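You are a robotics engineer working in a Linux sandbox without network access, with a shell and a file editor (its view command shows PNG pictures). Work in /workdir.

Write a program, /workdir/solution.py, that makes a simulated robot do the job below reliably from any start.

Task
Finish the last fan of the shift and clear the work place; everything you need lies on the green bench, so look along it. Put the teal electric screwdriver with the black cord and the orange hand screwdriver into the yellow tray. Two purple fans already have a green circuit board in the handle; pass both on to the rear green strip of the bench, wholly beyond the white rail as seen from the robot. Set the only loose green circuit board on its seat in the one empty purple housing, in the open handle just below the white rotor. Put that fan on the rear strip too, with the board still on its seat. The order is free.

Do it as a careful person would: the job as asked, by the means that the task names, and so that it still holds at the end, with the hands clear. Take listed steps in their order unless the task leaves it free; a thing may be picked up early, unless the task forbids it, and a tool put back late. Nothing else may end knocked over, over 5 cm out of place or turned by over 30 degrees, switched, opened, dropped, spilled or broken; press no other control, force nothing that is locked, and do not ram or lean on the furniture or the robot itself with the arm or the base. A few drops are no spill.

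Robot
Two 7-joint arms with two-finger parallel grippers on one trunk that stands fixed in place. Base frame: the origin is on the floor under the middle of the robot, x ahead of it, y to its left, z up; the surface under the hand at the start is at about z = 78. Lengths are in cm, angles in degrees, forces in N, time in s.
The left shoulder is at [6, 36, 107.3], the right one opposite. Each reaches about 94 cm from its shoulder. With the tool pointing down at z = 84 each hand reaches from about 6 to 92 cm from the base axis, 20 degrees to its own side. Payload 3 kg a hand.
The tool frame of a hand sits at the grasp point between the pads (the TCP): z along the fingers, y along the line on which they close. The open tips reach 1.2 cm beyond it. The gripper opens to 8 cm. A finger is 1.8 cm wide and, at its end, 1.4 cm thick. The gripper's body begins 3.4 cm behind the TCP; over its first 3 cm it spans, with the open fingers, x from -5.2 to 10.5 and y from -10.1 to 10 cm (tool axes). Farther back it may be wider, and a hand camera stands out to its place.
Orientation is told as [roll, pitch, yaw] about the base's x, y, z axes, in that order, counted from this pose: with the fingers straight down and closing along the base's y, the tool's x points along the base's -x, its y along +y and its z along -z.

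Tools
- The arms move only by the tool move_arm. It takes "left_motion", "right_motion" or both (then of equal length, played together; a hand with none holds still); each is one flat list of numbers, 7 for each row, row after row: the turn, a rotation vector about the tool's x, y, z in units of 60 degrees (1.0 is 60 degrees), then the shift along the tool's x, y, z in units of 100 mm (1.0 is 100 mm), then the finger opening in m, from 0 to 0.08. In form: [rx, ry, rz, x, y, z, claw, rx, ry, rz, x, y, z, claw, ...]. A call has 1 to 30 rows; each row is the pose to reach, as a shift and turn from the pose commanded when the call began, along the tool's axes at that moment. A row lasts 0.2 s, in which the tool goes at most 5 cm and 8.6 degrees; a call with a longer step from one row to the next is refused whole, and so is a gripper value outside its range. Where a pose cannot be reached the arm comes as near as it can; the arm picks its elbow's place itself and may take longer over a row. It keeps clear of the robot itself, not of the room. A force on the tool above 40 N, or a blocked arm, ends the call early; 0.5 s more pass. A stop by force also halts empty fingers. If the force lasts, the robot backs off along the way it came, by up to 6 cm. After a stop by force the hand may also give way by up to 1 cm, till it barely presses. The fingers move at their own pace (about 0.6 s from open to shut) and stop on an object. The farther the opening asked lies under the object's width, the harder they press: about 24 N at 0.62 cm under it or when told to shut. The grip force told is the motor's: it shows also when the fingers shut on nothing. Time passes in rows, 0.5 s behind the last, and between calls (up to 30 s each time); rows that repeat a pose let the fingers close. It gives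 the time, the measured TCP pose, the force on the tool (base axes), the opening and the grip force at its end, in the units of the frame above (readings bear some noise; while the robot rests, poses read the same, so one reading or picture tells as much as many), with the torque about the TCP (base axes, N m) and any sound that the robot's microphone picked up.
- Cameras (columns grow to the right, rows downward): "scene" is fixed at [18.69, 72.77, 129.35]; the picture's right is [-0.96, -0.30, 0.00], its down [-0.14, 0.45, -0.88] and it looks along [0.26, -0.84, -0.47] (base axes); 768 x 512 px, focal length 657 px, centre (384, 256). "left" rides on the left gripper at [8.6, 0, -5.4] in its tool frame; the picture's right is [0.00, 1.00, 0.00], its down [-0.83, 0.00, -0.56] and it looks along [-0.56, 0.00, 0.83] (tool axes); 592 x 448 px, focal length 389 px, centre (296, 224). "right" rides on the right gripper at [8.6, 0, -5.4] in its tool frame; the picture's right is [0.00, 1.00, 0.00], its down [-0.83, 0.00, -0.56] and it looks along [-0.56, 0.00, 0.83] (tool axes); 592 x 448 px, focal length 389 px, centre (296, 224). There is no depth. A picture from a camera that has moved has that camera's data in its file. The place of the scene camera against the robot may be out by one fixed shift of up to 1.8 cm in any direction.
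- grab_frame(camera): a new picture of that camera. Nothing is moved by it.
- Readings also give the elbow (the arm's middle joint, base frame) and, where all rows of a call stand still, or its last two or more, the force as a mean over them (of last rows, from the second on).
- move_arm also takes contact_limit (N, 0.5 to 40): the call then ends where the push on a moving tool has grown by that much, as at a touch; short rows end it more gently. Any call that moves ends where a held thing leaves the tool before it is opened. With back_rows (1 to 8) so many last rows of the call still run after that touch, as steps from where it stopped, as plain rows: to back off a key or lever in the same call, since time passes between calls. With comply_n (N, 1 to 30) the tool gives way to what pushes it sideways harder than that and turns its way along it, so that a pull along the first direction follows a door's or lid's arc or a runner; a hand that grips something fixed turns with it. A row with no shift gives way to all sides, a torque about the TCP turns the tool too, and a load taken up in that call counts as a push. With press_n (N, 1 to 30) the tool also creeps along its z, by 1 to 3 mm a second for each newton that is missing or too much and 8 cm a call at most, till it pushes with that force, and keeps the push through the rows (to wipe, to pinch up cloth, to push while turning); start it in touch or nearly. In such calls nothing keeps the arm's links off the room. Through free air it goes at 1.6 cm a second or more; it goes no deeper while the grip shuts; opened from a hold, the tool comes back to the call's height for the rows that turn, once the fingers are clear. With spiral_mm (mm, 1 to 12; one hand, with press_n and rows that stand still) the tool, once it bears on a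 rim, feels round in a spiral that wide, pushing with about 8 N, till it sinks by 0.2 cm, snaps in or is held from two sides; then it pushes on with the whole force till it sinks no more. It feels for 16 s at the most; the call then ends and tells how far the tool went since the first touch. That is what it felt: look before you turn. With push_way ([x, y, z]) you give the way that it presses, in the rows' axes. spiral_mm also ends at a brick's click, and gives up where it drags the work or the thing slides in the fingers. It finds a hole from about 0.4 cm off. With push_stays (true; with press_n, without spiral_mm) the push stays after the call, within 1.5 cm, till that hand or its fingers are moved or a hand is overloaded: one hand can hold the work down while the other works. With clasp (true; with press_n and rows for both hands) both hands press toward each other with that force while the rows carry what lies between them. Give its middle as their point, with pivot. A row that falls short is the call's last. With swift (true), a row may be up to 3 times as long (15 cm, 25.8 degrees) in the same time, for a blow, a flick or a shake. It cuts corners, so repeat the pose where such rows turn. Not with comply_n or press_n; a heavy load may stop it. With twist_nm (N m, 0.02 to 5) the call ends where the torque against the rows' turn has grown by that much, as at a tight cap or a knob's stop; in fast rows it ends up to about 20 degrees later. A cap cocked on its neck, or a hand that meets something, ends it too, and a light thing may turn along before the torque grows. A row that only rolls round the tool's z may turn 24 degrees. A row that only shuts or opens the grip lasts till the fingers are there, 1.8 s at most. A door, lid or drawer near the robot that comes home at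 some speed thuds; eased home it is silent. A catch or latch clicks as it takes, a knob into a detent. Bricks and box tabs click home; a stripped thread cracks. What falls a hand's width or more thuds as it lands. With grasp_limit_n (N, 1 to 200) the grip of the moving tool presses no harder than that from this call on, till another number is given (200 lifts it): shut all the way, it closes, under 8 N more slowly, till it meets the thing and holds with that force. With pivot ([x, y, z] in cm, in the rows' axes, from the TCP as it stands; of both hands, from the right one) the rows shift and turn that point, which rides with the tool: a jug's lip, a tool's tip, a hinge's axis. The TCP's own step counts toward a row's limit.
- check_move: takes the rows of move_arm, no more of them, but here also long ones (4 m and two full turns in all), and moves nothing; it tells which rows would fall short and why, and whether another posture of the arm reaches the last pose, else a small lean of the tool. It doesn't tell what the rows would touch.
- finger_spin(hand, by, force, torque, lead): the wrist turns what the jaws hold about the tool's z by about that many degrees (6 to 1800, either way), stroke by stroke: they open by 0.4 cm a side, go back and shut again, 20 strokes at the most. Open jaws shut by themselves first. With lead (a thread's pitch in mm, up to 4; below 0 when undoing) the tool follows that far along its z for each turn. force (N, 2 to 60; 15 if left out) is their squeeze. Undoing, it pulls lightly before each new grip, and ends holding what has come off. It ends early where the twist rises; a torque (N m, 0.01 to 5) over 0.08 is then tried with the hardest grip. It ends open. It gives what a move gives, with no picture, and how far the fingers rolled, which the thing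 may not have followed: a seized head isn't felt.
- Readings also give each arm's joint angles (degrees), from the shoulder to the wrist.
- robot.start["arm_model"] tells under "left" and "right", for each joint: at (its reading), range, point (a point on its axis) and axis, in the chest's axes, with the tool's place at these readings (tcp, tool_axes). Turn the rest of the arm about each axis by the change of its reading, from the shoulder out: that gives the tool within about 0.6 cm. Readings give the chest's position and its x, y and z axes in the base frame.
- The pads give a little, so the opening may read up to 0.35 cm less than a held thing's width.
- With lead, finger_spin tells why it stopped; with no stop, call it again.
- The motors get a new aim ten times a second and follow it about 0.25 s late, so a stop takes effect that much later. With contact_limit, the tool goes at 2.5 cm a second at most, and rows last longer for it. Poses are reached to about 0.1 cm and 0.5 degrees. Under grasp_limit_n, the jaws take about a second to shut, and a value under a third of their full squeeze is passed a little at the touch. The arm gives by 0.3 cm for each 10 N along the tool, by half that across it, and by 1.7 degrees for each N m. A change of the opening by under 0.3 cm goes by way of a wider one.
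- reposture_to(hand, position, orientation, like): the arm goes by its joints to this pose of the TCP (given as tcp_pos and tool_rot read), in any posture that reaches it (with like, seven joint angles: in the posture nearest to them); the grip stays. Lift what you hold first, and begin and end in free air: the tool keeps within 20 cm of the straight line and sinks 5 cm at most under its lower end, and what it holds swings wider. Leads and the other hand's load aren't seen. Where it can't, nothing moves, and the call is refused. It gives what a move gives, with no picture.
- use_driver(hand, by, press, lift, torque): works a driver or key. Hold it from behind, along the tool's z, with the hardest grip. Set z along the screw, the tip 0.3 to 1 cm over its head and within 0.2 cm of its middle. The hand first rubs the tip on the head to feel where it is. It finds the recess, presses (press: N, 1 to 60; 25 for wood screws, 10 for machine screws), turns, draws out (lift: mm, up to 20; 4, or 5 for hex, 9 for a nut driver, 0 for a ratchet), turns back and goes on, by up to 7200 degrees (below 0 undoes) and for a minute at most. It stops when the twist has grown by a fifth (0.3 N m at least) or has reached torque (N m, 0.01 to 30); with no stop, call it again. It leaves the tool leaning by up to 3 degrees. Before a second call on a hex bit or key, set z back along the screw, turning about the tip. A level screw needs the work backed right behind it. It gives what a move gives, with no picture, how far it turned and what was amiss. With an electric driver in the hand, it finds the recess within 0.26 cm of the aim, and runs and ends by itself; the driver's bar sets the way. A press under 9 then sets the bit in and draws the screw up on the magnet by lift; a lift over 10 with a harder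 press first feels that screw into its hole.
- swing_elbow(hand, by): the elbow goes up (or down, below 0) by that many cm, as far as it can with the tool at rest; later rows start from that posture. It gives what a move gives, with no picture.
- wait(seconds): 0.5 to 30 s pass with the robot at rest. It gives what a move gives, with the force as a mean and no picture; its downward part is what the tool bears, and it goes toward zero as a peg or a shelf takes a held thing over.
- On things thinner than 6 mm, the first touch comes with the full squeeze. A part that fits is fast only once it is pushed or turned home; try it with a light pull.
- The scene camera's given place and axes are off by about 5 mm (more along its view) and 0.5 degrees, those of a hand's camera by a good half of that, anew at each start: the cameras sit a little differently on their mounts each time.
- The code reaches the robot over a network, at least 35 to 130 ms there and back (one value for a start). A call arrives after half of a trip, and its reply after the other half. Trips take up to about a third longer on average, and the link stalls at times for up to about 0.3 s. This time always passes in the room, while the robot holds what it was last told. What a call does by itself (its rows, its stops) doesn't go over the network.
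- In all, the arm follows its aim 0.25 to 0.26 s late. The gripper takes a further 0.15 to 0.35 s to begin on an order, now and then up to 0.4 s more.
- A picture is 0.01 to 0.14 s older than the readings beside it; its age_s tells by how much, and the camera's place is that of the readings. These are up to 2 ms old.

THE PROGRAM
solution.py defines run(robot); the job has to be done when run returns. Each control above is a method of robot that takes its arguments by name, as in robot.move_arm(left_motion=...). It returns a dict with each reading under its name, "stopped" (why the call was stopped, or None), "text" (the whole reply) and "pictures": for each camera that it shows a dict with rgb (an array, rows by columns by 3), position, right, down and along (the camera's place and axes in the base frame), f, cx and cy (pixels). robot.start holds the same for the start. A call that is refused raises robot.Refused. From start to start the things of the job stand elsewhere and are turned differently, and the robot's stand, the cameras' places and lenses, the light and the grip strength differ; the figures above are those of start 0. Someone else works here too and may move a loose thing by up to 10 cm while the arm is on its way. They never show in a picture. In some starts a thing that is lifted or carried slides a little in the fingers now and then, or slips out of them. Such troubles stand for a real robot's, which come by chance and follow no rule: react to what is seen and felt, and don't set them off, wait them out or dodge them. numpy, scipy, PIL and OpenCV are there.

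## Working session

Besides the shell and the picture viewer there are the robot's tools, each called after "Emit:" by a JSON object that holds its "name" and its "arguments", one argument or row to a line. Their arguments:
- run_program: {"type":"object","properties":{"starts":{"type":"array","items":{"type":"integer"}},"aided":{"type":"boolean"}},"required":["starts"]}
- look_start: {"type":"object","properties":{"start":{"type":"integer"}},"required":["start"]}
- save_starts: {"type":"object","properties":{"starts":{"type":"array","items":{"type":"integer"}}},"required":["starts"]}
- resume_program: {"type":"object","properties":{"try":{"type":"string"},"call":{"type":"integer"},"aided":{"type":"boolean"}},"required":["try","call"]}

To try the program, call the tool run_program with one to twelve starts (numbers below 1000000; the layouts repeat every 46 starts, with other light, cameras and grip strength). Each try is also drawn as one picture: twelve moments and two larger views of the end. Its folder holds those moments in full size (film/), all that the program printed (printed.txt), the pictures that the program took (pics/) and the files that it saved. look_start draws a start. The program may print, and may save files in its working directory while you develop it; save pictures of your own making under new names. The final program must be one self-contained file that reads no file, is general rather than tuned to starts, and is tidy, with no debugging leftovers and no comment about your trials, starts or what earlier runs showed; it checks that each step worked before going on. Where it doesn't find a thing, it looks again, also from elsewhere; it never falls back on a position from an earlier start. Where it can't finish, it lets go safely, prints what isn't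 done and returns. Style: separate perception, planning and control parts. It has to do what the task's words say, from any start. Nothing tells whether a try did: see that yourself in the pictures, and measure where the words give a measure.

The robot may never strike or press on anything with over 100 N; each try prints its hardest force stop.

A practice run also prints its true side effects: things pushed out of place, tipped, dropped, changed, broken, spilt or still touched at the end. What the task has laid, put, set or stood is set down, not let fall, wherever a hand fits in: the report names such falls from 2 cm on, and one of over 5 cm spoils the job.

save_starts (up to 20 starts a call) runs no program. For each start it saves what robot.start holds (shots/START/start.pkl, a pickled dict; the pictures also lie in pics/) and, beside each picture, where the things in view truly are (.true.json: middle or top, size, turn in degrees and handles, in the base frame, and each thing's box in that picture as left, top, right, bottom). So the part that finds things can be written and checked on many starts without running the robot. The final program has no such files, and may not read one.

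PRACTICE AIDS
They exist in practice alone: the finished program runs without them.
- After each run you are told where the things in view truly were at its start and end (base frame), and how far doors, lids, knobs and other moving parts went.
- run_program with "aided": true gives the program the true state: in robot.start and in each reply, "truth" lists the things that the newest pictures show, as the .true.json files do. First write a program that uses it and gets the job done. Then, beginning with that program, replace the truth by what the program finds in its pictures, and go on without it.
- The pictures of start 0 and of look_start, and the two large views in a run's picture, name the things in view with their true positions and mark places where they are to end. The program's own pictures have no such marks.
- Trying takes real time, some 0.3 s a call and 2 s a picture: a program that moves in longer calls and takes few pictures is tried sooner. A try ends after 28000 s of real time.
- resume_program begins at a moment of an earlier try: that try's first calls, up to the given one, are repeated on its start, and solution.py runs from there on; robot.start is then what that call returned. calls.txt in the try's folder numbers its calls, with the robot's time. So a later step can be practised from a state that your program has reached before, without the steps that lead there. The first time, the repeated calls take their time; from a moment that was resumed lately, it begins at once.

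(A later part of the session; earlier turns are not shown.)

View /workdir/v/a.png

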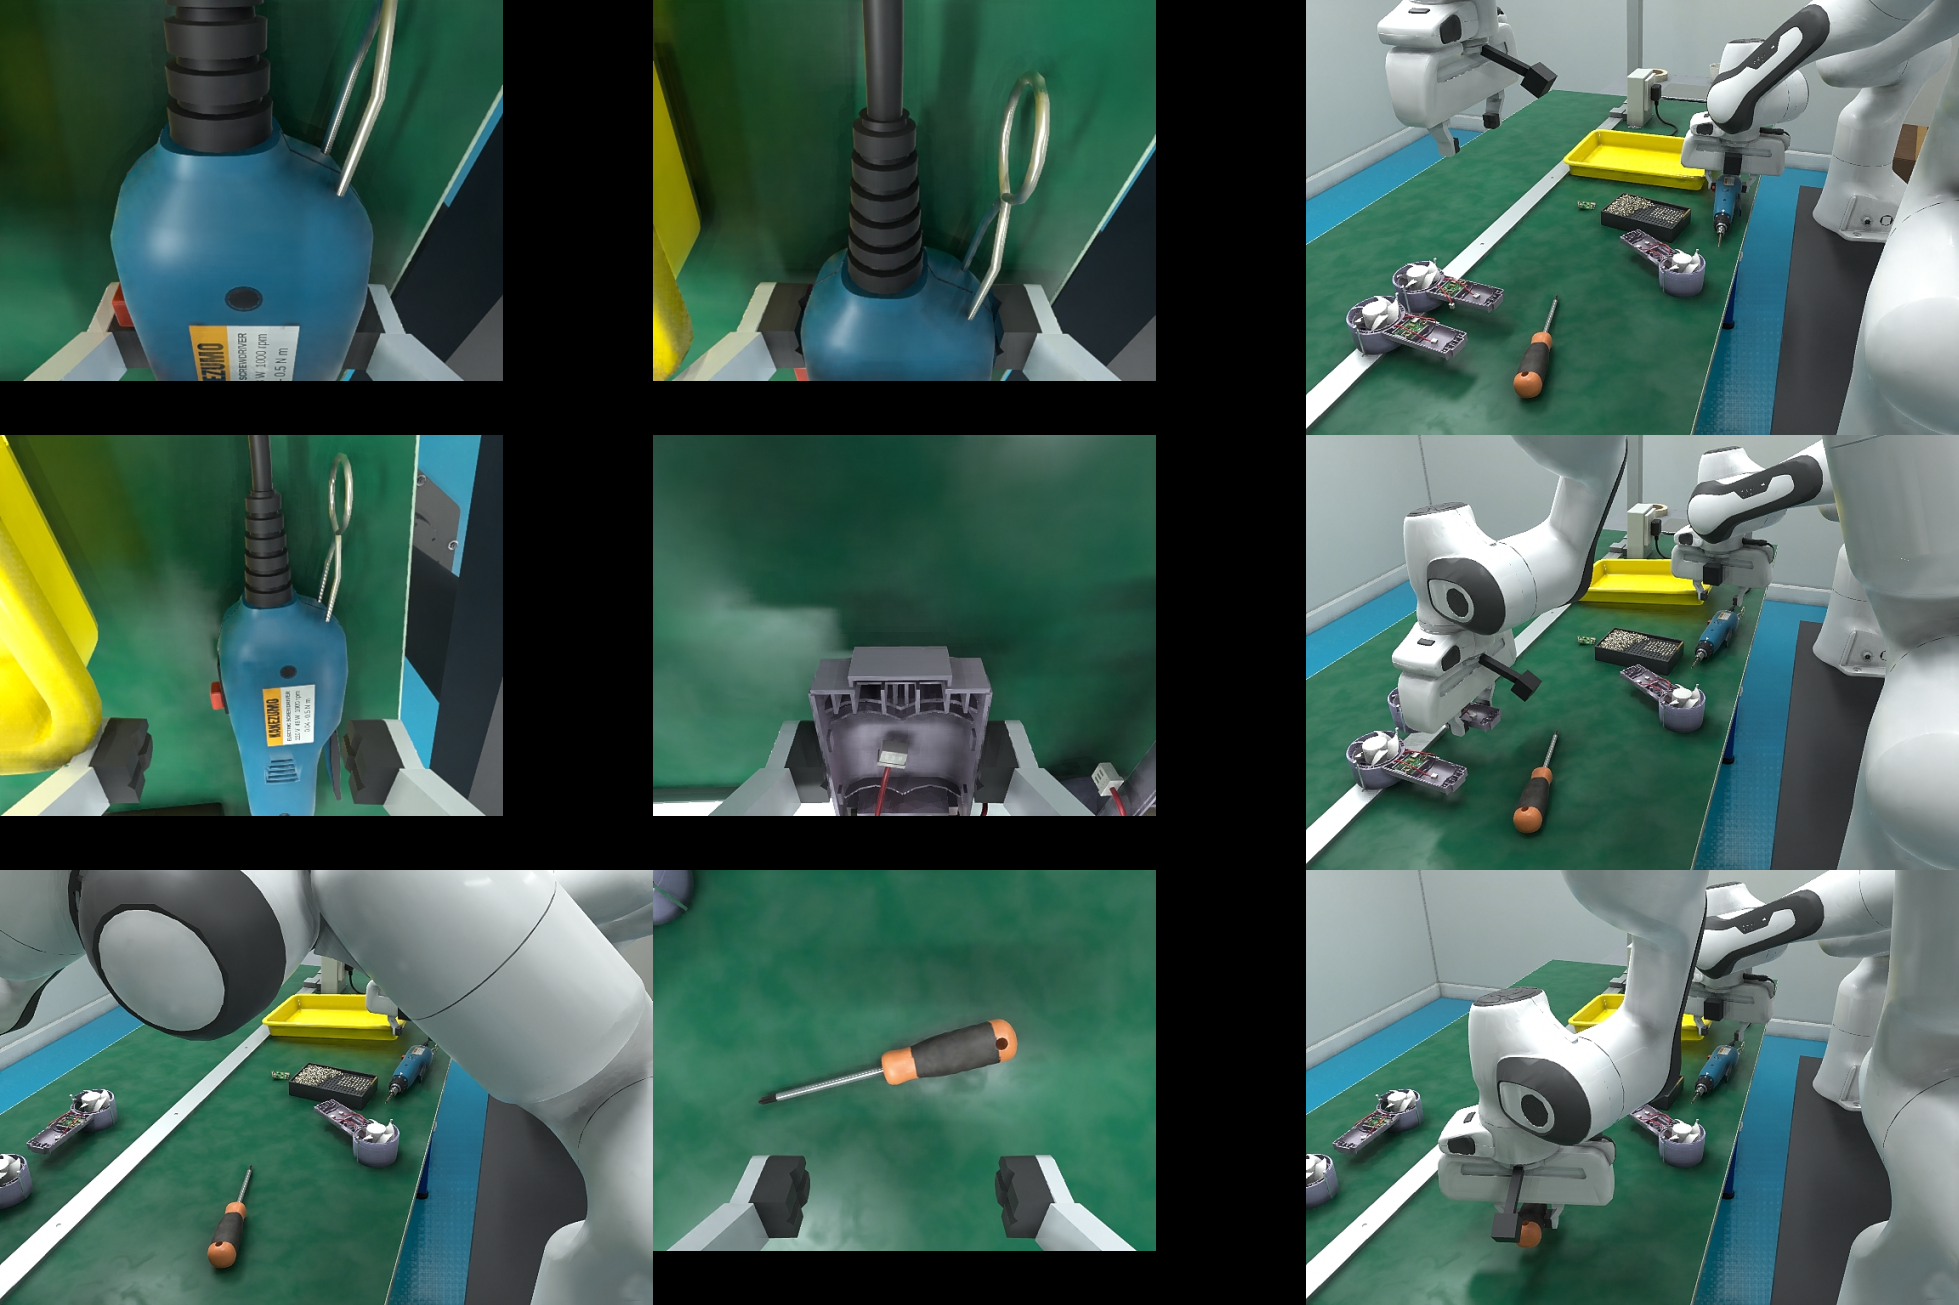

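```bash
cd /workdir; ls; cat lib0.py; echo ------; cat body.py; echo -----; cat geo.py
```

```text
body.py
cal0r.npy
crop.py
geo.py
lib0.py
mont.py
pics
runs
shots
solution.py
start0
summ.py
t1.py
t2.py
t3.py
t4.py
t5.py
t6.py
v
import numpy as np, cv2, pickle, time
from scipy.spatial.transform import Rotation as Rot
R0=np.diag([-1.,1.,-1.])
CAM_P=np.array([8.6,0,-5.4]); CAM_A=np.array([-0.5616,0,0.8274])
def rpy2R(rpy): return Rot.from_euler('xyz',rpy,degrees=True).as_matrix()@R0
def ori(yaw=0,pitch=0,roll=0): return rpy2R([roll,pitch,yaw])
class Arm:
    def __init__(s,robot,side):
        s.robot=robot; s.side=side; s.last=robot.start; s.w=0.08; s.upd(robot.start)
    def upd(s,r):
        s.last=r; s.p=np.array(r[s.side+'_tcp_pos'],float); s.R=rpy2R(r[s.side+'_tool_rot']); return r
    def rows(s,p,R,w,step=4.0,ang=7.5,hold=0):
        d=s.R.T@(np.array(p)-s.p); rv=Rot.from_matrix(s.R.T@R).as_rotvec(degrees=True)
        n=int(max(1,np.ceil(np.linalg.norm(d)/step),np.ceil(np.linalg.norm(rv)/ang)))
        rows=[list(rv*k/n/60)+list(d*k/n/10)+[w] for k in range(1,n+1)]
        return rows+[rows[-1]]*hold
    def go(s,p,R=None,w=None,step=4.0,hold=0,**kw):
        if R is None: R=s.R
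        if w is not None: s.w=w
        while True:
            rows=s.rows(p,R,s.w,step,hold=hold)
            t=time.time()
            r=s.upd(s.robot.move_arm(**{s.side+'_motion':[float(v) for row in rows[:30] for v in row]},**kw))
            print(s.side[0],np.round(p,2),'e',np.round(s.p-p,2),r[s.side+'_tool_rot'],'F',r[s.side+'_wrist_force'],'w',r[s.side+'_gripper_width'],r[s.side+'_grip_force'],r['stopped'] or '','t',r['clock'])
            if len(rows)<=30 or r['stopped']: return r
    def look(s,target,dist,yaw=0,tilt=0):
        R=ori(yaw,34.17-tilt)
        a=R@CAM_A
        return s.go(np.array(target)-a*dist-R@CAM_P,R)
N=[0]
def save(robot,cam,name):
    r=robot.grab_frame(camera=cam)
    p=r['pictures'][cam]
    d={k:(np.array(p[k])) for k in ['rgb','position','right','down','along','f','cx','cy']}
    d['truth']=r.get('truth')
    pickle.dump(d,open(f'{name}.pkl','wb'))
    cv2.imwrite(f'{name}.png',d['rgb'][:,:,::-1])
    return r
def truth(r,name):
    t=r['truth']
    if isinstance(t,dict): t=t['things']
    for o in t:
        if o['name']==name: return o
def settle(A,p,R,tol=0.03,n=3):
    for k in range(n):
        r=A.upd(A.robot.wait(seconds=0.5))
        e=np.linalg.norm(A.p-p); a=Rot.from_matrix(A.R.T@R).magnitude()*57.3
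        print('   settled',A.p,'err %.3f ang %.2f'%(e,a))
        if e<tol and a<0.3: break
        A.go(p,R)
def frame(yaw,pitch=0): return Rot.from_euler('ZY',[yaw,pitch],degrees=True).as_matrix()
def show(r,*names):
    for o in r['truth']:
        if any(n in o['name'] for n in names): print('      T',o['name'],o.get('centre',o.get('top')),o.get('yaw'),o.get('tilt'),o.get('foot_top_z'),o.get('corners',''))
def turn(A,p,yaw0,yaw1,pitch=0):
    n=int(np.ceil(abs(yaw1-yaw0)/150)); p0=A.p.copy()
    for k in range(1,n+1): A.go(p0+(np.array(p)-p0)*k/n,ori(yaw0+(yaw1-yaw0)*k/n,pitch))

def trim(A,p,R,tol=0.035,n=6):
    for k in range(n):
        if np.linalg.norm(A.p-p)<tol: break
        A.go(A.p+(p-A.p)*0.7,A.R,hold=1)
------
def run(robot):
    L=Arm(robot,'left'); A=Arm(robot,'right')
    def ft(A):
        r=A.upd(robot.wait(seconds=1)); print('   FT',r[A.side+'_wrist_force'],r[A.side+'_ft_torque'])
    F=frame(97); o=np.array([29.7,-26,79.9])
    for s in (-0.85,-4.4):
        p=o+F@np.array([s,0.0,-0.1])
        A.go(p+[0,0,12],ori(97),0.07); A.go(p+[0,0,4],ori(97),hold=1); ft(A)
        A.go(p,ori(97),step=1,hold=1); trim(A,p,ori(97),0.1,2)
        A.go(A.p,A.R,0.0,hold=5,grasp_limit_n=200); r=save(robot,'right',f'e{s}'); show(r,'electric')
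        A.go(p+[0,0,3],A.R,step=0.7); ft(A); r=save(robot,'scene',f'eup{s}'); show(r,'electric')
        if s<-3: break
        A.go(p+[0,0,0.1],A.R,step=0.7); A.go(A.p,A.R,0.07,hold=3); A.go(p+[0,0,6],A.R)
    A.go(p+[0,0,7],A.R,step=1)
    T=np.array([50.8,-41,80.3]); yaw=10
    q=T+frame(yaw)@np.array([-4.4-2.3,0,0])
    A.go(q+[0,0,6.5],ori(yaw),step=2); ft(A); r=save(robot,'scene',f'eover'); show(r,'electric')
    A.go(q-[0,0,0.5],ori(yaw),step=0.5,contact_limit=3); ft(A)
    A.go(A.p,A.R,0.07,hold=3); A.go(A.p+[0,0,10],A.R)
    A.look(T,32,0,0); r=save(robot,'right',f'etray'); show(r,'electric','tray')
    # finished fan by the handle
    for o,yaw,goal in [([63,18.7,78.8],-93,[80,12,78]),([63,28,78.8],-96,[80,32,78])]:
        F=frame(yaw); p=np.array(o)+F@np.array([-0.1,-4.6,3.0]); Y=yaw+90
        L.go(p+[0,0,8],ori(Y),0.06,hold=1); ft(L)
        L.go(p,ori(Y),step=1,hold=1); save(robot,'left',f'fat{yaw}')
        L.go(L.p,L.R,0.0,hold=5,grasp_limit_n=200); r=save(robot,'left',f'fshut{yaw}'); show(r,'finished fan h')
        L.go(p+[0,0,3],L.R,step=0.7); ft(L); r=save(robot,'scene',f'fup{yaw}'); show(r,'finished fan h')
        q=np.array(goal)+frame(-180)@np.array([-0.1,-4.6,3.0])
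        L.go(p+[8,0,6],L.R,step=2)
        L.go(q+[0,0,6],ori(-90),step=2)
        L.go(q-[0,0,0.3],ori(-90),step=0.5,contact_limit=2); ft(L)
        L.go(L.p,L.R,0.06,hold=3); L.go(L.p+[0,0,8],L.R); r=save(robot,'scene',f'fdone{yaw}'); show(r,'finished fan h')
    p=np.array([45.7,26.8,79.5])
    L.go(p+[0,0,10],ori(-76),0.06,hold=1); ft(L); save(robot,'left','h')
    L.go(p,ori(-76),step=1,hold=1)
    L.go(L.p,L.R,0.0,hold=5,grasp_limit_n=200)
    L.go(p+[0,0,3],L.R,step=0.7); ft(L); r=save(robot,'scene',f'hup'); show(r,'hand s')
    L.go(p+[0,0,0.1],L.R,step=0.7); L.go(L.p,L.R,0.06,hold=3); L.go(p+[0,0,10],L.R)
    L.look(p+[1,-4,0],25,0,0);  r=save(robot,'left',f'htop'); show(r,'hand s')
-----
import pickle, numpy as np, cv2
from scipy.spatial.transform import Rotation as Rot
from scipy.optimize import least_squares
def load(f):
    d=pickle.load(open(f,'rb'))
    A=np.array([d['right'],d['down'],d['along']],float).T
    u,_,vt=np.linalg.svd(A); d['A']=u@vt; d['c']=np.array(d['position'],float); d['f']=float(d['f'])
    return d
def cal(d,x):
    return d['c']+d['A']@x[:3], d['A']@Rot.from_rotvec(x[3:6]).as_matrix()
def proj(d,P,x=np.zeros(6)):
    c,A=cal(d,x); q=(np.asarray(P)-c)@A
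    return np.stack([d['f']*q[...,0]/q[...,2]+float(d['cx'])-.5,d['f']*q[...,1]/q[...,2]+float(d['cy'])-.5],-1)
def ray(d,uv,x=np.zeros(6)):
    c,A=cal(d,x); v=A@np.array([(uv[0]+.5-d['cx'])/d['f'],(uv[1]+.5-d['cy'])/d['f'],1]); return c,v/np.linalg.norm(v)
def tri(rs):
    M=np.zeros((3,3)); b=np.zeros(3)
    for c,v in rs:
        Q=np.eye(3)-np.outer(v,v); M+=Q; b+=Q@c
    return np.linalg.solve(M,b)
def rect(d,o,ex,ey,x0,x1,y0,y1,res,x=np.zeros(6),grid=0.5):
    xs=np.arange(x0,x1,res)+res/2; ys=np.arange(y1,y0,-res)-res/2
    X,Y=np.meshgrid(xs,ys); P=o+X[...,None]*ex+Y[...,None]*ey
    uv=proj(d,P,x).astype(np.float32)
    im=cv2.remap(np.ascontiguousarray(d['rgb'][:,:,::-1]),uv[...,0],uv[...,1],cv2.INTER_CUBIC)
    if grid:
        ov=im.copy()
        for g in np.arange(np.ceil(x0/grid)*grid,x1,grid):
            u=int(round((g-x0)/res-.5)); cv2.line(ov,(u,0),(u,im.shape[0]),(0,255,255),1); cv2.putText(im,'%g'%g,(u+2,12),0,.4,(0,255,255),1)
        for g in np.arange(np.ceil(y0/grid)*grid,y1,grid):
            v=int(round((y1-g)/res-.5)); cv2.line(ov,(0,v),(im.shape[1],v),(0,255,255),1); cv2.putText(im,'%g'%g,(2,v-2),0,.4,(0,255,255),1)
        im=cv2.addWeighted(im,.75,ov,.25,0)
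    return im
def handeye(ds,verbose=True):
    sift=cv2.SIFT_create(contrastThreshold=0.02)
    F=[]
    for d in ds:
        g=cv2.resize(cv2.cvtColor(d['rgb'],cv2.COLOR_RGB2GRAY),None,fx=2,fy=2,interpolation=cv2.INTER_CUBIC)
        m=np.ones_like(g); m[650:,:300]=0; m[650:,860:]=0
        k,de=sift.detectAndCompute(g,m); F.append((np.array([p.pt for p in k])/2-0.25-0.125,de))
    bf=cv2.BFMatcher(); M=[]
    for i in range(len(ds)):
        for j in range(i):
            if np.linalg.norm(ds[i]['c']-ds[j]['c'])<1.5 and np.trace(ds[i]['A'].T@ds[j]['A'])>2.9: continue
            mm=[a for a,b in bf.knnMatch(F[i][1],F[j][1],k=2) if a.distance<0.7*b.distance]
            keep=[]
            for a in mm:
                ra,rb=ray(ds[i],F[i][0][a.queryIdx]),ray(ds[j],F[j][0][a.trainIdx])
                if ra[1]@rb[1]>0.9995: continue
                P=tri([ra,rb]); gap=np.linalg.norm(np.cross(P-ra[0],ra[1]))
                if gap<0.5 and 76<P[2]<85: keep.append(a)
            mm=keep
            if len(mm)>3: M.append((i,j,F[i][0][[a.queryIdx for a in mm]],F[j][0][[a.trainIdx for a in mm]]))
    def dirs(d,uv,A): 
        v=np.c_[(uv[:,0]+.5-d['cx'])/d['f'],(uv[:,1]+.5-d['cy'])/d['f'],np.ones(len(uv))]@A.T
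        return v/np.linalg.norm(v,axis=1,keepdims=True)
    def res(x):
        out=[]
        for i,j,a,b in M:
            ci,Ai=cal(ds[i],x); cj,Aj=cal(ds[j],x)
            if np.linalg.norm(ds[i]['c']-ds[j]['c'])<2.5: continue
            u,v=dirs(ds[i],a,Ai),dirs(ds[j],b,Aj); t=(ci-cj); t/=np.linalg.norm(t)
            n1=np.cross(t,u); n2=np.cross(t,v)
            out.append(389*np.sum(n1*v,1)/np.sqrt((n1**2).sum(1)+(n2**2).sum(1)))
        return np.concatenate(out)
    x=np.zeros(6)
    for s in [5,1.5,.4]:
        r=least_squares(res,x,loss='cauchy',f_scale=s,x_scale=[.1,.1,.1,.005,.005,.005]); x=r.x
    e=res(x)
    if verbose: print('n',len(e),'med',np.median(abs(e)),'before',np.median(abs(res(np.zeros(6)))),'x',x[:3].round(3),np.degrees(x[3:]).round(3))
    return x
```

```bash
cd /workdir; ls runs runs/007_start0 shots shots/1 shots/1/pics; cat shots/1/pics/*scene.true.json | head -80; cat mont.py crop.py summ.py
```

```text
runs:
002_start0
003_start0
004_start0
005_start0
006_start0
007_start0

runs/007_start0:
calls.txt
e-0.85.pkl
e-0.85.png
e-4.4.pkl
e-4.4.png
eover.pkl
eover.png
etray.pkl
etray.png
eup-0.85.pkl
eup-0.85.png
eup-4.4.pkl
eup-4.4.png
fat-93.pkl
fat-93.png
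fat-96.pkl
fat-96.png
fdone-93.pkl
fdone-93.png
fdone-96.pkl
fdone-96.png
film
film.png
fshut-93.pkl
fshut-93.png
fshut-96.pkl
fshut-96.png
fup-93.pkl
fup-93.png
fup-96.pkl
fup-96.png
h.pkl
h.png
htop.pkl
htop.png
hup.pkl
hup.png
pics
printed.txt
solution.py

shots:
0
1
10
11
12
13
14
15
16
17
18
19
2
3
4
5
6
7
8
9

shots/1:
pics
start.pkl

shots/1/pics:
000_left.json
000_left.png
000_left.true.json
000_right.json
000_right.png
000_right.true.json
000_scene.json
000_scene.png
000_scene.true.json
{"time_s": 0.0, "things": [{"name": "electric screwdriver", "centre": [29.7, -26.0, 79.9], "size": [5.2, 3.8, 22.6], "yaw": 7.0, "tilt": 90, "foot_top_z": [78.0, 81.8], "box": [489, 198, 519, 259]}, {"name": "yellow tray", "centre": [50.8, -39.7, 80.0], "size": [22.0, 32.0, 4.0], "yaw": -91.0, "tilt": 0, "foot_top_z": [78.0, 82.0], "box": [321, 150, 495, 219]}, {"name": "hand screwdriver", "centre": [28.2, 21.5, 79.5], "size": [20.4, 3.4, 3.1], "yaw": -91.0, "tilt": 0, "foot_top_z": [78.0, 81.1], "handles": [[28.3, 27.1, 79.5]], "box": [428, 358, 480, 476]}, {"name": "right finished fan housing", "centre": [63.0, 18.7, 81.3], "size": [7.8, 16.7, 5.0], "yaw": -93.0, "tilt": 0, "foot_top_z": [78.8, 83.8], "box": [145, 287, 268, 346]}, {"name": "rear bench strip", "top": [84.0, 1.0, 78.0], "size": [170.0, 26.0], "yaw": -90.0}, {"name": "left finished fan housing", "centre": [63.0, 28.0, 81.3], "size": [7.8, 16.7, 5.0], "yaw": -96.0, "tilt": 0, "foot_top_z": [78.8, 83.8], "box": [98, 323, 231, 395]}, {"name": "circuit board", "centre": [43.3, 8.2, 78.4], "size": [3.5, 2.8, 0.9], "yaw": -77.0, "tilt": 12, "foot_top_z": [77.6, 79.3], "box": [362, 317, 384, 331]}, {"name": "current fan board seat", "top": [42.7, -0.5, 80.8], "size": [3.8, 2.9], "yaw": 83.0}, {"name": "current fan housing",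 "centre": [42.0, -0.8, 80.5], "size": [7.8, 16.7, 5.0], "yaw": 83.0, "tilt": 0, "foot_top_z": [78.0, 83.0], "box": [346, 258, 455, 315]}, {"name": "wide display plug", "centre": [58.3, 18.7, 81.6], "size": [0.5, 0.8, 0.7], "yaw": 57.0, "tilt": 90, "foot_top_z": [81.3, 81.8], "box": [233, 324, 241, 331]}, {"name": "display lead", "centre": [61.3, 18.0, 82.4], "corners": [[64.1, 17.8, 82.5], [58.6, 18.7, 81.6], [58.6, 18.7, 81.6], [64.1, 17.8, 82.5]], "top_z": 82.9, "box": [201, 309, 234, 327]}, {"name": "motor lead", "centre": [62.2, 20.5, 82.6], "corners": [[64.2, 19.4, 82.5], [60.5, 21.5, 82.0], [60.5, 21.5, 82.0], [64.2, 19.4, 82.5]], "top_z": 83.0, "box": [193, 316, 211, 336]}, {"name": "screw tray", "centre": [43.2, -14.9, 79.5], "size": [8.8, 14.5, 3.0], "yaw": -100.0, "tilt": 0, "foot_top_z": [78.0, 81.0], "box": [366, 218, 465, 270]}, {"name": "narrow motor plug", "centre": [60.6, 21.5, 81.5], "size": [0.5, 0.6, 0.7], "yaw": -93.0, "tilt": 5, "foot_top_z": [81.1, 81.8], "box": [208, 334, 214, 341]}, {"name": "fitted circuit board", "centre": [62.3, 18.5, 82.1], "size": [3.5, 2.8, 0.9], "yaw": -93.0, "tilt": 0, "foot_top_z": [81.6, 82.5], "box": [195, 309, 226, 329]}, {"name": "wide display plug", "centre": [60.3, 25.6, 81.5], "size": [0.5, 0.8, 0.7], "yaw": -96.0, "tilt": 3, "foot_top_z": [81.1, 81.8]}]}import sys, cv2, numpy as np
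# mont.py out cols scale files...
out,cols,sc=sys.argv[1],int(sys.argv[2]),float(sys.argv[3])
ims=[cv2.imread(f) for f in sys.argv[4:]]
ims=[cv2.resize(i,None,fx=sc,fy=sc,interpolation=cv2.INTER_CUBIC if sc>1 else cv2.INTER_AREA) for i in ims]
h=max(i.shape[0] for i in ims); w=max(i.shape[1] for i in ims)
ims=[cv2.copyMakeBorder(i,0,h-i.shape[0],0,w-i.shape[1],cv2.BORDER_CONSTANT) for i in ims]
while len(ims)%cols: ims.append(ims[0]*0)
cv2.imwrite(out,np.vstack([np.hstack(ims[k:k+cols]) for k in range(0,len(ims),cols)]))
import sys, cv2, numpy as np
# crop.py out scale file x0 y0 x1 y1 [file x0 y0 x1 y1 ...]
out,sc=sys.argv[1],float(sys.argv[2]); a=sys.argv[3:]; ims=[]
for k in range(0,len(a),5):
    x0,y0,x1,y1=map(int,a[k+1:k+5]); ims.append(cv2.resize(cv2.imread(a[k])[y0:y1,x0:x1],None,fx=sc,fy=sc,interpolation=cv2.INTER_CUBIC))
h=max(i.shape[0] for i in ims)
cv2.imwrite(out,np.hstack([cv2.copyMakeBorder(i,0,h-i.shape[0],0,4,cv2.BORDER_CONSTANT) for i in ims]))
import pickle, json, glob, sys
import numpy as np, cv2
ids=sorted(int(p.split('/')[1]) for p in glob.glob('shots/*/start.pkl'))
names=set()
for i in ids:
    s=pickle.load(open(f'shots/{i}/start.pkl','rb'))
    T={}
    for c in ['scene','left','right']:
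        for o in json.load(open(f'shots/{i}/pics/000_{c}.true.json'))['things']:
            T[o['name']]=o; names.add(o['name'])
    def g(n):
        if n not in T: return '-'
        o=T[n]; c=o.get('centre',o.get('top')); return f"{c[0]:.0f},{c[1]:.0f},{c[2]:.1f}@{o['yaw']:.0f}"
    print(i,'strip',g('rear bench strip'),'E',g('electric screwdriver'),'T',g('yellow tray'),'H',g('hand screwdriver'),'RF',g('right finished fan housing'),'B',g('circuit board'),'F',g('current fan housing'),'S',g('screw tray'),'cam',np.round(s['pictures']['scene']['position']),s['chest position'][2])
print(names)
```

View /workdir/start0/pics/000_scene.png

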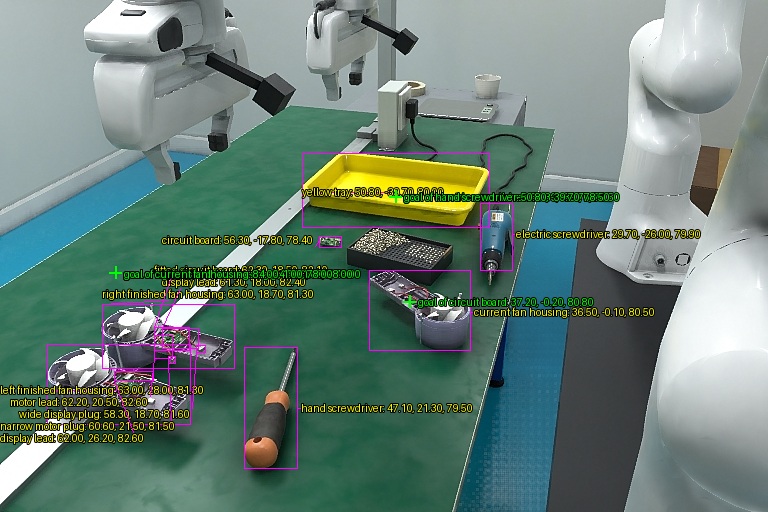

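```bash
cd /workdir; python summ.py; cat runs/007_start0/printed.txt | cut -c1-190 | head -60; python mont.py v/a.png 3 0.8 runs/002_start0/fan_top.png runs/002_start0/fan_t40.png runs/002_start0/board_top.png runs/005_start0/over.png runs/005_start0/d3.png runs/005_start0/top.png
```

```text
0 strip 84,1,78.0@-90 E 30,-26,79.9@7 T 51,-40,80.0@-91 H 47,21,79.5@-76 RF 63,19,81.3@-93 B 56,-18,78.4@-155 F 36,-0,80.5@56 S - cam [ 19.  73. 129.] 107.31
1 strip 84,1,78.0@-90 E 30,-26,79.9@7 T 51,-40,80.0@-91 H 28,22,79.5@-91 RF 63,19,81.3@-93 B 43,8,78.4@-77 F 42,-1,80.5@83 S 43,-15,79.5@-100 cam [ 22.  77. 130.] 107.3
2 strip 89,1,78.0@-90 E 35,-26,79.9@7 T 55,-42,80.0@-10 H 55,31,79.5@89 RF 68,19,81.3@-93 B 61,-1,78.4@-145 F 47,2,80.5@132 S - cam [164.  35. 148.] 107.31
3 strip 84,1,78.0@-90 E 30,-26,79.9@7 T 52,-40,80.0@171 H 43,18,79.5@-84 RF 63,19,81.3@-93 B 54,1,78.4@171 F 35,1,80.5@-91 S - cam [ 20.  76. 119.] 107.29
4 strip 89,11,78.0@-90 E 35,-16,79.9@7 T 56,-30,80.0@-91 H 44,32,79.5@-175 RF 68,29,81.3@-93 B 62,8,78.4@147 F 46,14,80.5@-68 S - cam [127.  41. 127.] 107.29
5 strip 89,6,78.0@-90 E 35,-21,79.9@7 T 59,-37,80.1@176 H 43,22,79.5@-8 RF 68,24,81.3@-93 B 60,-8,78.4@-173 F 50,7,80.5@-135 S - cam [ 30.  84. 109.] 107.3
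6 strip 84,1,78.0@-90 E 30,-26,79.9@7 T 51,-40,80.0@-91 H 47,36,79.5@-88 RF 63,19,81.3@-93 B 47,10,78.4@-77 F 38,10,80.5@-170 S - cam [ 67.  91. 116.] 107.3
7 strip 89,6,78.0@-90 E 35,-21,79.9@7 T 56,-35,80.0@-91 H 52,35,79.5@96 RF 68,24,81.3@-93 B 62,-13,78.4@79 F 48,11,80.5@-124 S - cam [ 37. -94. 110.] 107.28
8 strip 89,11,78.0@-90 E 35,-16,79.9@7 T 56,-30,80.0@-91 H 45,32,79.5@3 RF 68,29,81.3@-93 B 62,14,78.4@77 F 39,12,80.5@-35 S - cam [ 86. -77. 130.] 107.3
9 strip 89,11,78.0@-90 E 35,-16,79.9@7 T 55,-34,80.0@173 H 41,28,79.5@0 RF 68,29,81.3@-93 B 60,4,78.4@172 F 40,13,80.5@-110 S - cam [125.  43. 127.] 107.31
10 strip 79,6,78.0@-90 E 25,-21,79.9@7 T 46,-38,80.0@178 H 38,30,79.5@-74 RF 58,24,81.3@-93 B 53,11,78.4@-113 F 26,7,80.5@1 S - cam [  9. -93. 123.] 107.31
11 strip 79,16,78.0@-90 E 25,-11,79.9@7 T 45,-23,80.0@179 H 35,35,79.5@28 RF 58,34,81.3@-93 B 42,22,78.4@-97 F 33,15,80.5@-89 S 38,0,79.5@-100 cam [147. -40. 146.] 107.31
12 strip 79,6,78.0@-90 E 25,-21,79.9@7 T 46,-37,80.0@-93 H 30,23,79.5@128 RF 58,24,81.3@-93 B 52,-12,78.4@-173 F 30,8,80.5@-88 S - cam [103. -66. 129.] 107.3
13 strip 79,6,78.0@-90 E 25,-21,79.9@7 T 46,-35,80.0@-91 H 30,18,79.5@-160 RF 58,24,81.3@-93 B 49,-8,78.4@91 F 30,4,80.5@-107 S - cam [ 28. -89. 128.] 107.27
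14 strip 84,1,78.0@-90 E 30,-26,79.9@7 T 51,-40,80.0@-91 H 36,16,79.5@67 RF 63,19,81.3@-93 B 52,-1,78.4@68 F 38,0,80.5@-89 S - cam [ 14. 112. 121.] 107.31
15 strip 79,6,78.0@-90 E 25,-21,79.9@7 T 46,-35,80.0@-91 H 44,22,79.5@-102 RF 58,24,81.3@-93 B 50,-13,78.4@-1 F 39,4,80.5@-99 S - cam [106. -61. 126.] 107.31
16 strip 79,6,78.0@-90 E 25,-21,79.9@7 T 46,-35,80.0@-91 H 39,24,79.5@88 RF 58,24,81.3@-93 B 48,14,78.4@-22 F 35,2,80.5@94 S - cam [ 58.  83. 119.] 107.29
17 strip 89,1,78.0@-90 E 35,-26,79.9@7 T 56,-40,80.0@-91 H 42,14,79.5@-46 RF 68,19,81.3@-93 B 63,10,78.4@133 F 43,0,80.5@-89 S - cam [ 34. -98. 113.] 107.31
18 strip 89,6,78.0@-90 E 35,-21,79.9@7 T 56,-35,80.0@-91 H 40,25,79.5@-172 RF 68,24,81.3@-93 B 57,1,78.4@96 F 38,9,80.5@-142 S - cam [ 53. -90. 127.] 107.32
19 strip 89,6,78.0@-90 E 35,-21,79.9@7 T 56,-35,80.0@-91 H 56,26,79.5@89 RF 68,24,81.3@-93 B 49,1,78.4@22 F 40,13,80.5@79 S - cam [ 68. -89. 128.] 107.3
{'current fan rotor', 'narrow motor plug', 'screw', 'fitted circuit board', 'hand screwdriver', 'circuit board', 'motor lead', 'current fan board seat', 'yellow tray', 'left finished fan rotor', 'screw tray', 'wide display plug', 'electric screwdriver', 'left finished fan housing', 'right finished fan housing', 'rear bench strip', 'rusty screw', 'display lead', 'right finished fan rotor', 'current fan housing', 'rotor-side screw'}
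r [ 29.8  -26.84  91.8 ] e [-0.04  0.08  0.02] [-0.2, 0.0, 96.8] F [1.1, -0.4, 0.2] w 7.01 0.1  t 4.8
r [ 29.8  -26.84  83.8 ] e [0.02 0.05 5.36] [0.4, 0.0, 97.3] F [0.0, -0.1, 0.0] w 7.01 0.1  t 5.9
   FT [-0.5, 0.3, -0.5] [0.02, 0.02, 0.0]
r [ 29.8  -26.84  79.8 ] e [ 0.17 -0.08  0.11] [0.1, 0.2, 96.8] F [1.2, -0.2, 0.2] w 7.01 0.1  t 10.3
r [ 29.85 -26.87  79.83] e [0.04 0.03 0.02] [0.1, 0.2, 96.8] F [0.7, -0.1, -0.3] w 7.01 0.1  t 11.4
r [ 29.89 -26.84  79.85] e [0.   0.01 0.  ] [0.1, 0.2, 96.8] F [1.1, -0.3, 0.3] w 5.05 24.4  t 13.7
      T electric screwdriver [29.8, -25.9, 79.9] 7.0 90 [78.0, 81.8] 
r [ 29.8  -26.84  82.8 ] e [ 0.04  0.08 -0.07] [0.1, 0.3, 96.8] F [-0.9, 0.5, -4.1] w 5.05 24.2  t 15.5
   FT [0.0, 0.3, -4.3] [-0.1, -0.02, 0.0]
      T electric screwdriver [29.7, -25.9, 82.8] 7.0 90 [80.8, 84.7] 
r [ 29.8  -26.84  79.9 ] e [ 0.05  0.01 -0.01] [0.1, 0.4, 96.8] F [0.6, 0.3, -4.4] w 5.05 24.2  t 18.9
r [ 29.85 -26.83  79.89] e [-0.01  0.    0.01] [0.2, -0.1, 96.8] F [-0.1, 1.3, 0.2] w 7.02 0.0  t 20.8
r [ 29.8  -26.84  85.8 ] e [ 0.05  0.02 -2.16] [0.1, 0.1, 96.8] F [0.5, -0.6, 0.1] w 7.02 0.1  t 21.9
r [ 30.24 -30.37  91.8 ] e [-0.21  3.4  -7.56] [0.1, 0.2, 96.8] F [0.9, -0.2, -0.3] w 7.02 0.0  t 22.7
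r [ 30.24 -30.37  83.8 ] e [-0.01  2.8   0.33] [0.1, 0.2, 96.8] F [0.7, 0.1, -0.2] w 7.02 0.0  t 23.5
   FT [0.4, 0.3, 0.1] [0.0, -0.01, -0.01]
r [ 30.24 -30.37  79.8 ] e [0.23 0.73 1.28] [-2.5, 0.2, 98.2] F [2.1, 0.4, -0.6] w 7.02 0.0 stopped in row 7 (right hand): the force on the tool passed its limit at 51 N (the readings are fr
r [ 30.31 -30.15  80.18] e [-0.11 -0.04  0.14] [-2.1, 0.0, 97.9] F [-0.3, 0.4, 0.6] w 7.02 0.1  t 28.3
r [ 30.23 -30.31  79.96] e [0.02 0.07 0.09] [-2.4, 0.1, 98.0] F [-1.6, 1.9, 2.6] w 7.04 0.0  t 29.3
r [ 30.25 -30.24  80.05] e [ 0.    0.01 -0.04] [-2.1, 0.0, 98.1] F [-1.3, -0.4, 3.0] w 5.22 24.0  t 31.6
      T electric screwdriver [29.7, -25.9, 79.9] 7.0 90 [78.0, 81.8] 
r [ 30.24 -30.37  82.8 ] e [ 0.04  0.11 -1.86] [-1.9, 0.1, 98.3] F [-1.6, -0.2, -3.1] w 5.21 23.8  t 32.8
   FT [-1.1, -0.9, -2.0] [0.01, 0.03, 0.19]
      T electric screwdriver [29.8, -25.9, 80.5] 6.0 85 [77.5, 83.5] 
r [ 30.24 -30.37  86.8 ] e [ 0.15  0.17 -5.74] [-2.0, 0.1, 98.1] F [-1.7, 1.1, -3.2] w 5.2 23.5  t 35.4
r [ 44.2  -42.16  86.8 ] e [-13.09  10.82  -5.23] [-0.9, -0.4, 87.9] F [-3.2, -0.1, 0.2] w 5.22 23.7 stopped in row 3 (right hand): the force on the tool passed its limit at 52 N (the readin
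   FT [0.8, -3.0, -1.4] [0.05, 0.0, -0.17]
      T electric screwdriver [31.4, -27.0, 80.9] -6.0 82 [77.5, 84.4] 
r [ 44.2  -42.16  79.8 ] e [-13.13  10.81   1.63] [-0.8, -0.6, 87.2] F [-1.4, 0.2, -2.3] w 5.22 23.2 stopped in row 2 (right hand): the force on the tool changed by as much as was asked; the
   FT [-1.8, 0.0, -1.8] [0.01, -0.09, -0.01]
r [ 31.08 -31.35  81.43] e [-0.56 -0.08 -0.01] [-0.8, -0.6, 86.9] F [-20.8, 0.7, 3.7] w 6.55 0.0  t 47.7
r [ 30.52 -31.43  91.42] e [ 0.2   0.08 -8.24] [-0.6, -0.5, 86.8] F [-20.6, 0.6, 1.7] w 6.55 0.2  t 48.9
r [ 54.88 -41.   103.  ] e [-22.41   9.11 -17.99] [3.0, 2.3, 78.7] F [-9.0, -0.2, -1.0] w 6.36 0.0 stopped in row 3 (right hand): the force on the tool passed its limit at 56 N (the readings
      T electric screwdriver [31.4, -27.3, 79.9] -6.0 90 [78.0, 81.8] 
      T yellow tray [51.2, -44.0, 81.6] -91.0 6 [77.8, 85.3] 
      T screw tray [44.5, -14.9, 79.5] -96.0 0 [78.0, 81.0] 
l [58.41 19.04 89.8 ] e [ 0.01 -0.   -0.23] [0.1, -0.2, -2.8] F [-0.1, 0.7, 1.2] w 5.99 0.2  t 52.0
   FT [-0.4, -1.0, 0.5] [0.0, -0.02, 0.02]
l [58.41 19.04 81.8 ] e [-0.1  -0.08  0.24] [0.0, 0.3, -3.4] F [0.1, 0.7, -0.6] w 5.99 0.2  t 56.1
l [58.31 18.96 82.04] e [-0.02  0.03  0.05] [0.0, 0.3, -3.4] F [-0.1, 0.3, 0.3] w 4.18 24.2  t 58.5
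      T right finished fan housing [62.9, 18.7, 81.3] -93.0 0 [78.8, 83.8] 
      T left finished fan housing [63.0, 28.0, 81.3] -96.0 0 [78.8, 83.8] 
l [58.41 19.04 84.8 ] e [-0.04  0.03 -0.02] [0.0, 0.3, -3.4] F [0.0, 0.2, -0.2] w 4.18 24.0  t 60.1
   FT [-0.4, -0.3, -0.6] [-0.03, 0.05, -0.04]
      T right finished fan housing [63.0, 18.8, 84.0] -93.0 0 [81.5, 86.5] 
      T left finished fan housing [63.0, 28.0, 81.3] -96.0 0 [78.8, 83.8] 
l [66.41 19.04 87.8 ] e [ 0.07 -0.    0.07] [-0.3, 0.0, -3.3] F [0.0, 0.1, -1.2] w 4.18 24.0  t 63.5
l [80.1 16.6 87. ] e [ 0.02  0.03 -0.02] [0.0, -0.1, -89.5] F [0.0, -0.2, 0.1] w 4.2 24.0  t 66.6
l [80.1 16.6 80.7] e [-0.05  0.12  0.52] [0.0, 0.1, -90.2] F [-0.3, 0.8, -0.5] w 4.2 23.9 stopped in row 13 (left hand): the force on the tool changed by as much as was asked; the commanded 
   FT [0.1, 0.2, -0.8] [0.03, 0.0, -0.02]
l [80.06 16.73 81.23] e [ 0.   -0.01  0.  ] [-0.1, 0.6, -90.2] F [-0.5, 0.3, 0.3] w 5.99 0.0  t 73.4
l [80.06 16.72 89.23] e [ 0.1   0.05 -0.13] [-0.2, 0.6, -90.2] F [0.8, 0.2, -0.1] w 5.99 0.1  t 74.5
      T right finished fan housing [80.1, 12.0, 80.5] -179.0 0 [78.0, 83.0] 
      T left finished fan housing [63.0, 28.0, 81.3] -96.0 0 [78.8, 83.8] 
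l [58.44 28.58 89.8 ] e [-0.12 -0.01  0.2 ] [-0.5, -0.3, -6.1] F [-0.2, -0.6, -0.3] w 5.99 0.1  t 77.9
   FT [-0.4, 0.3, 0.4] [0.0, -0.03, 0.01]
l [58.44 28.58 81.8 ] e [ 0.03  0.04 -0.1 ] [0.0, -0.1, -6.2] F [-0.5, 0.8, 0.6] w 5.99 0.0  t 82.2
l [58.47 28.62 81.7 ] e [-0.02 -0.02  0.  ] [0.3, 0.1, -6.2] F [-0.3, 0.4, -0.6] w 4.19 23.7  t 84.6
      T right finished fan housing [80.1, 12.0, 80.5] -179.0 0 [78.0, 83.0] 
      T left finished fan housing [63.0, 28.0, 81.3] -97.0 0 [78.8, 83.8] 
```

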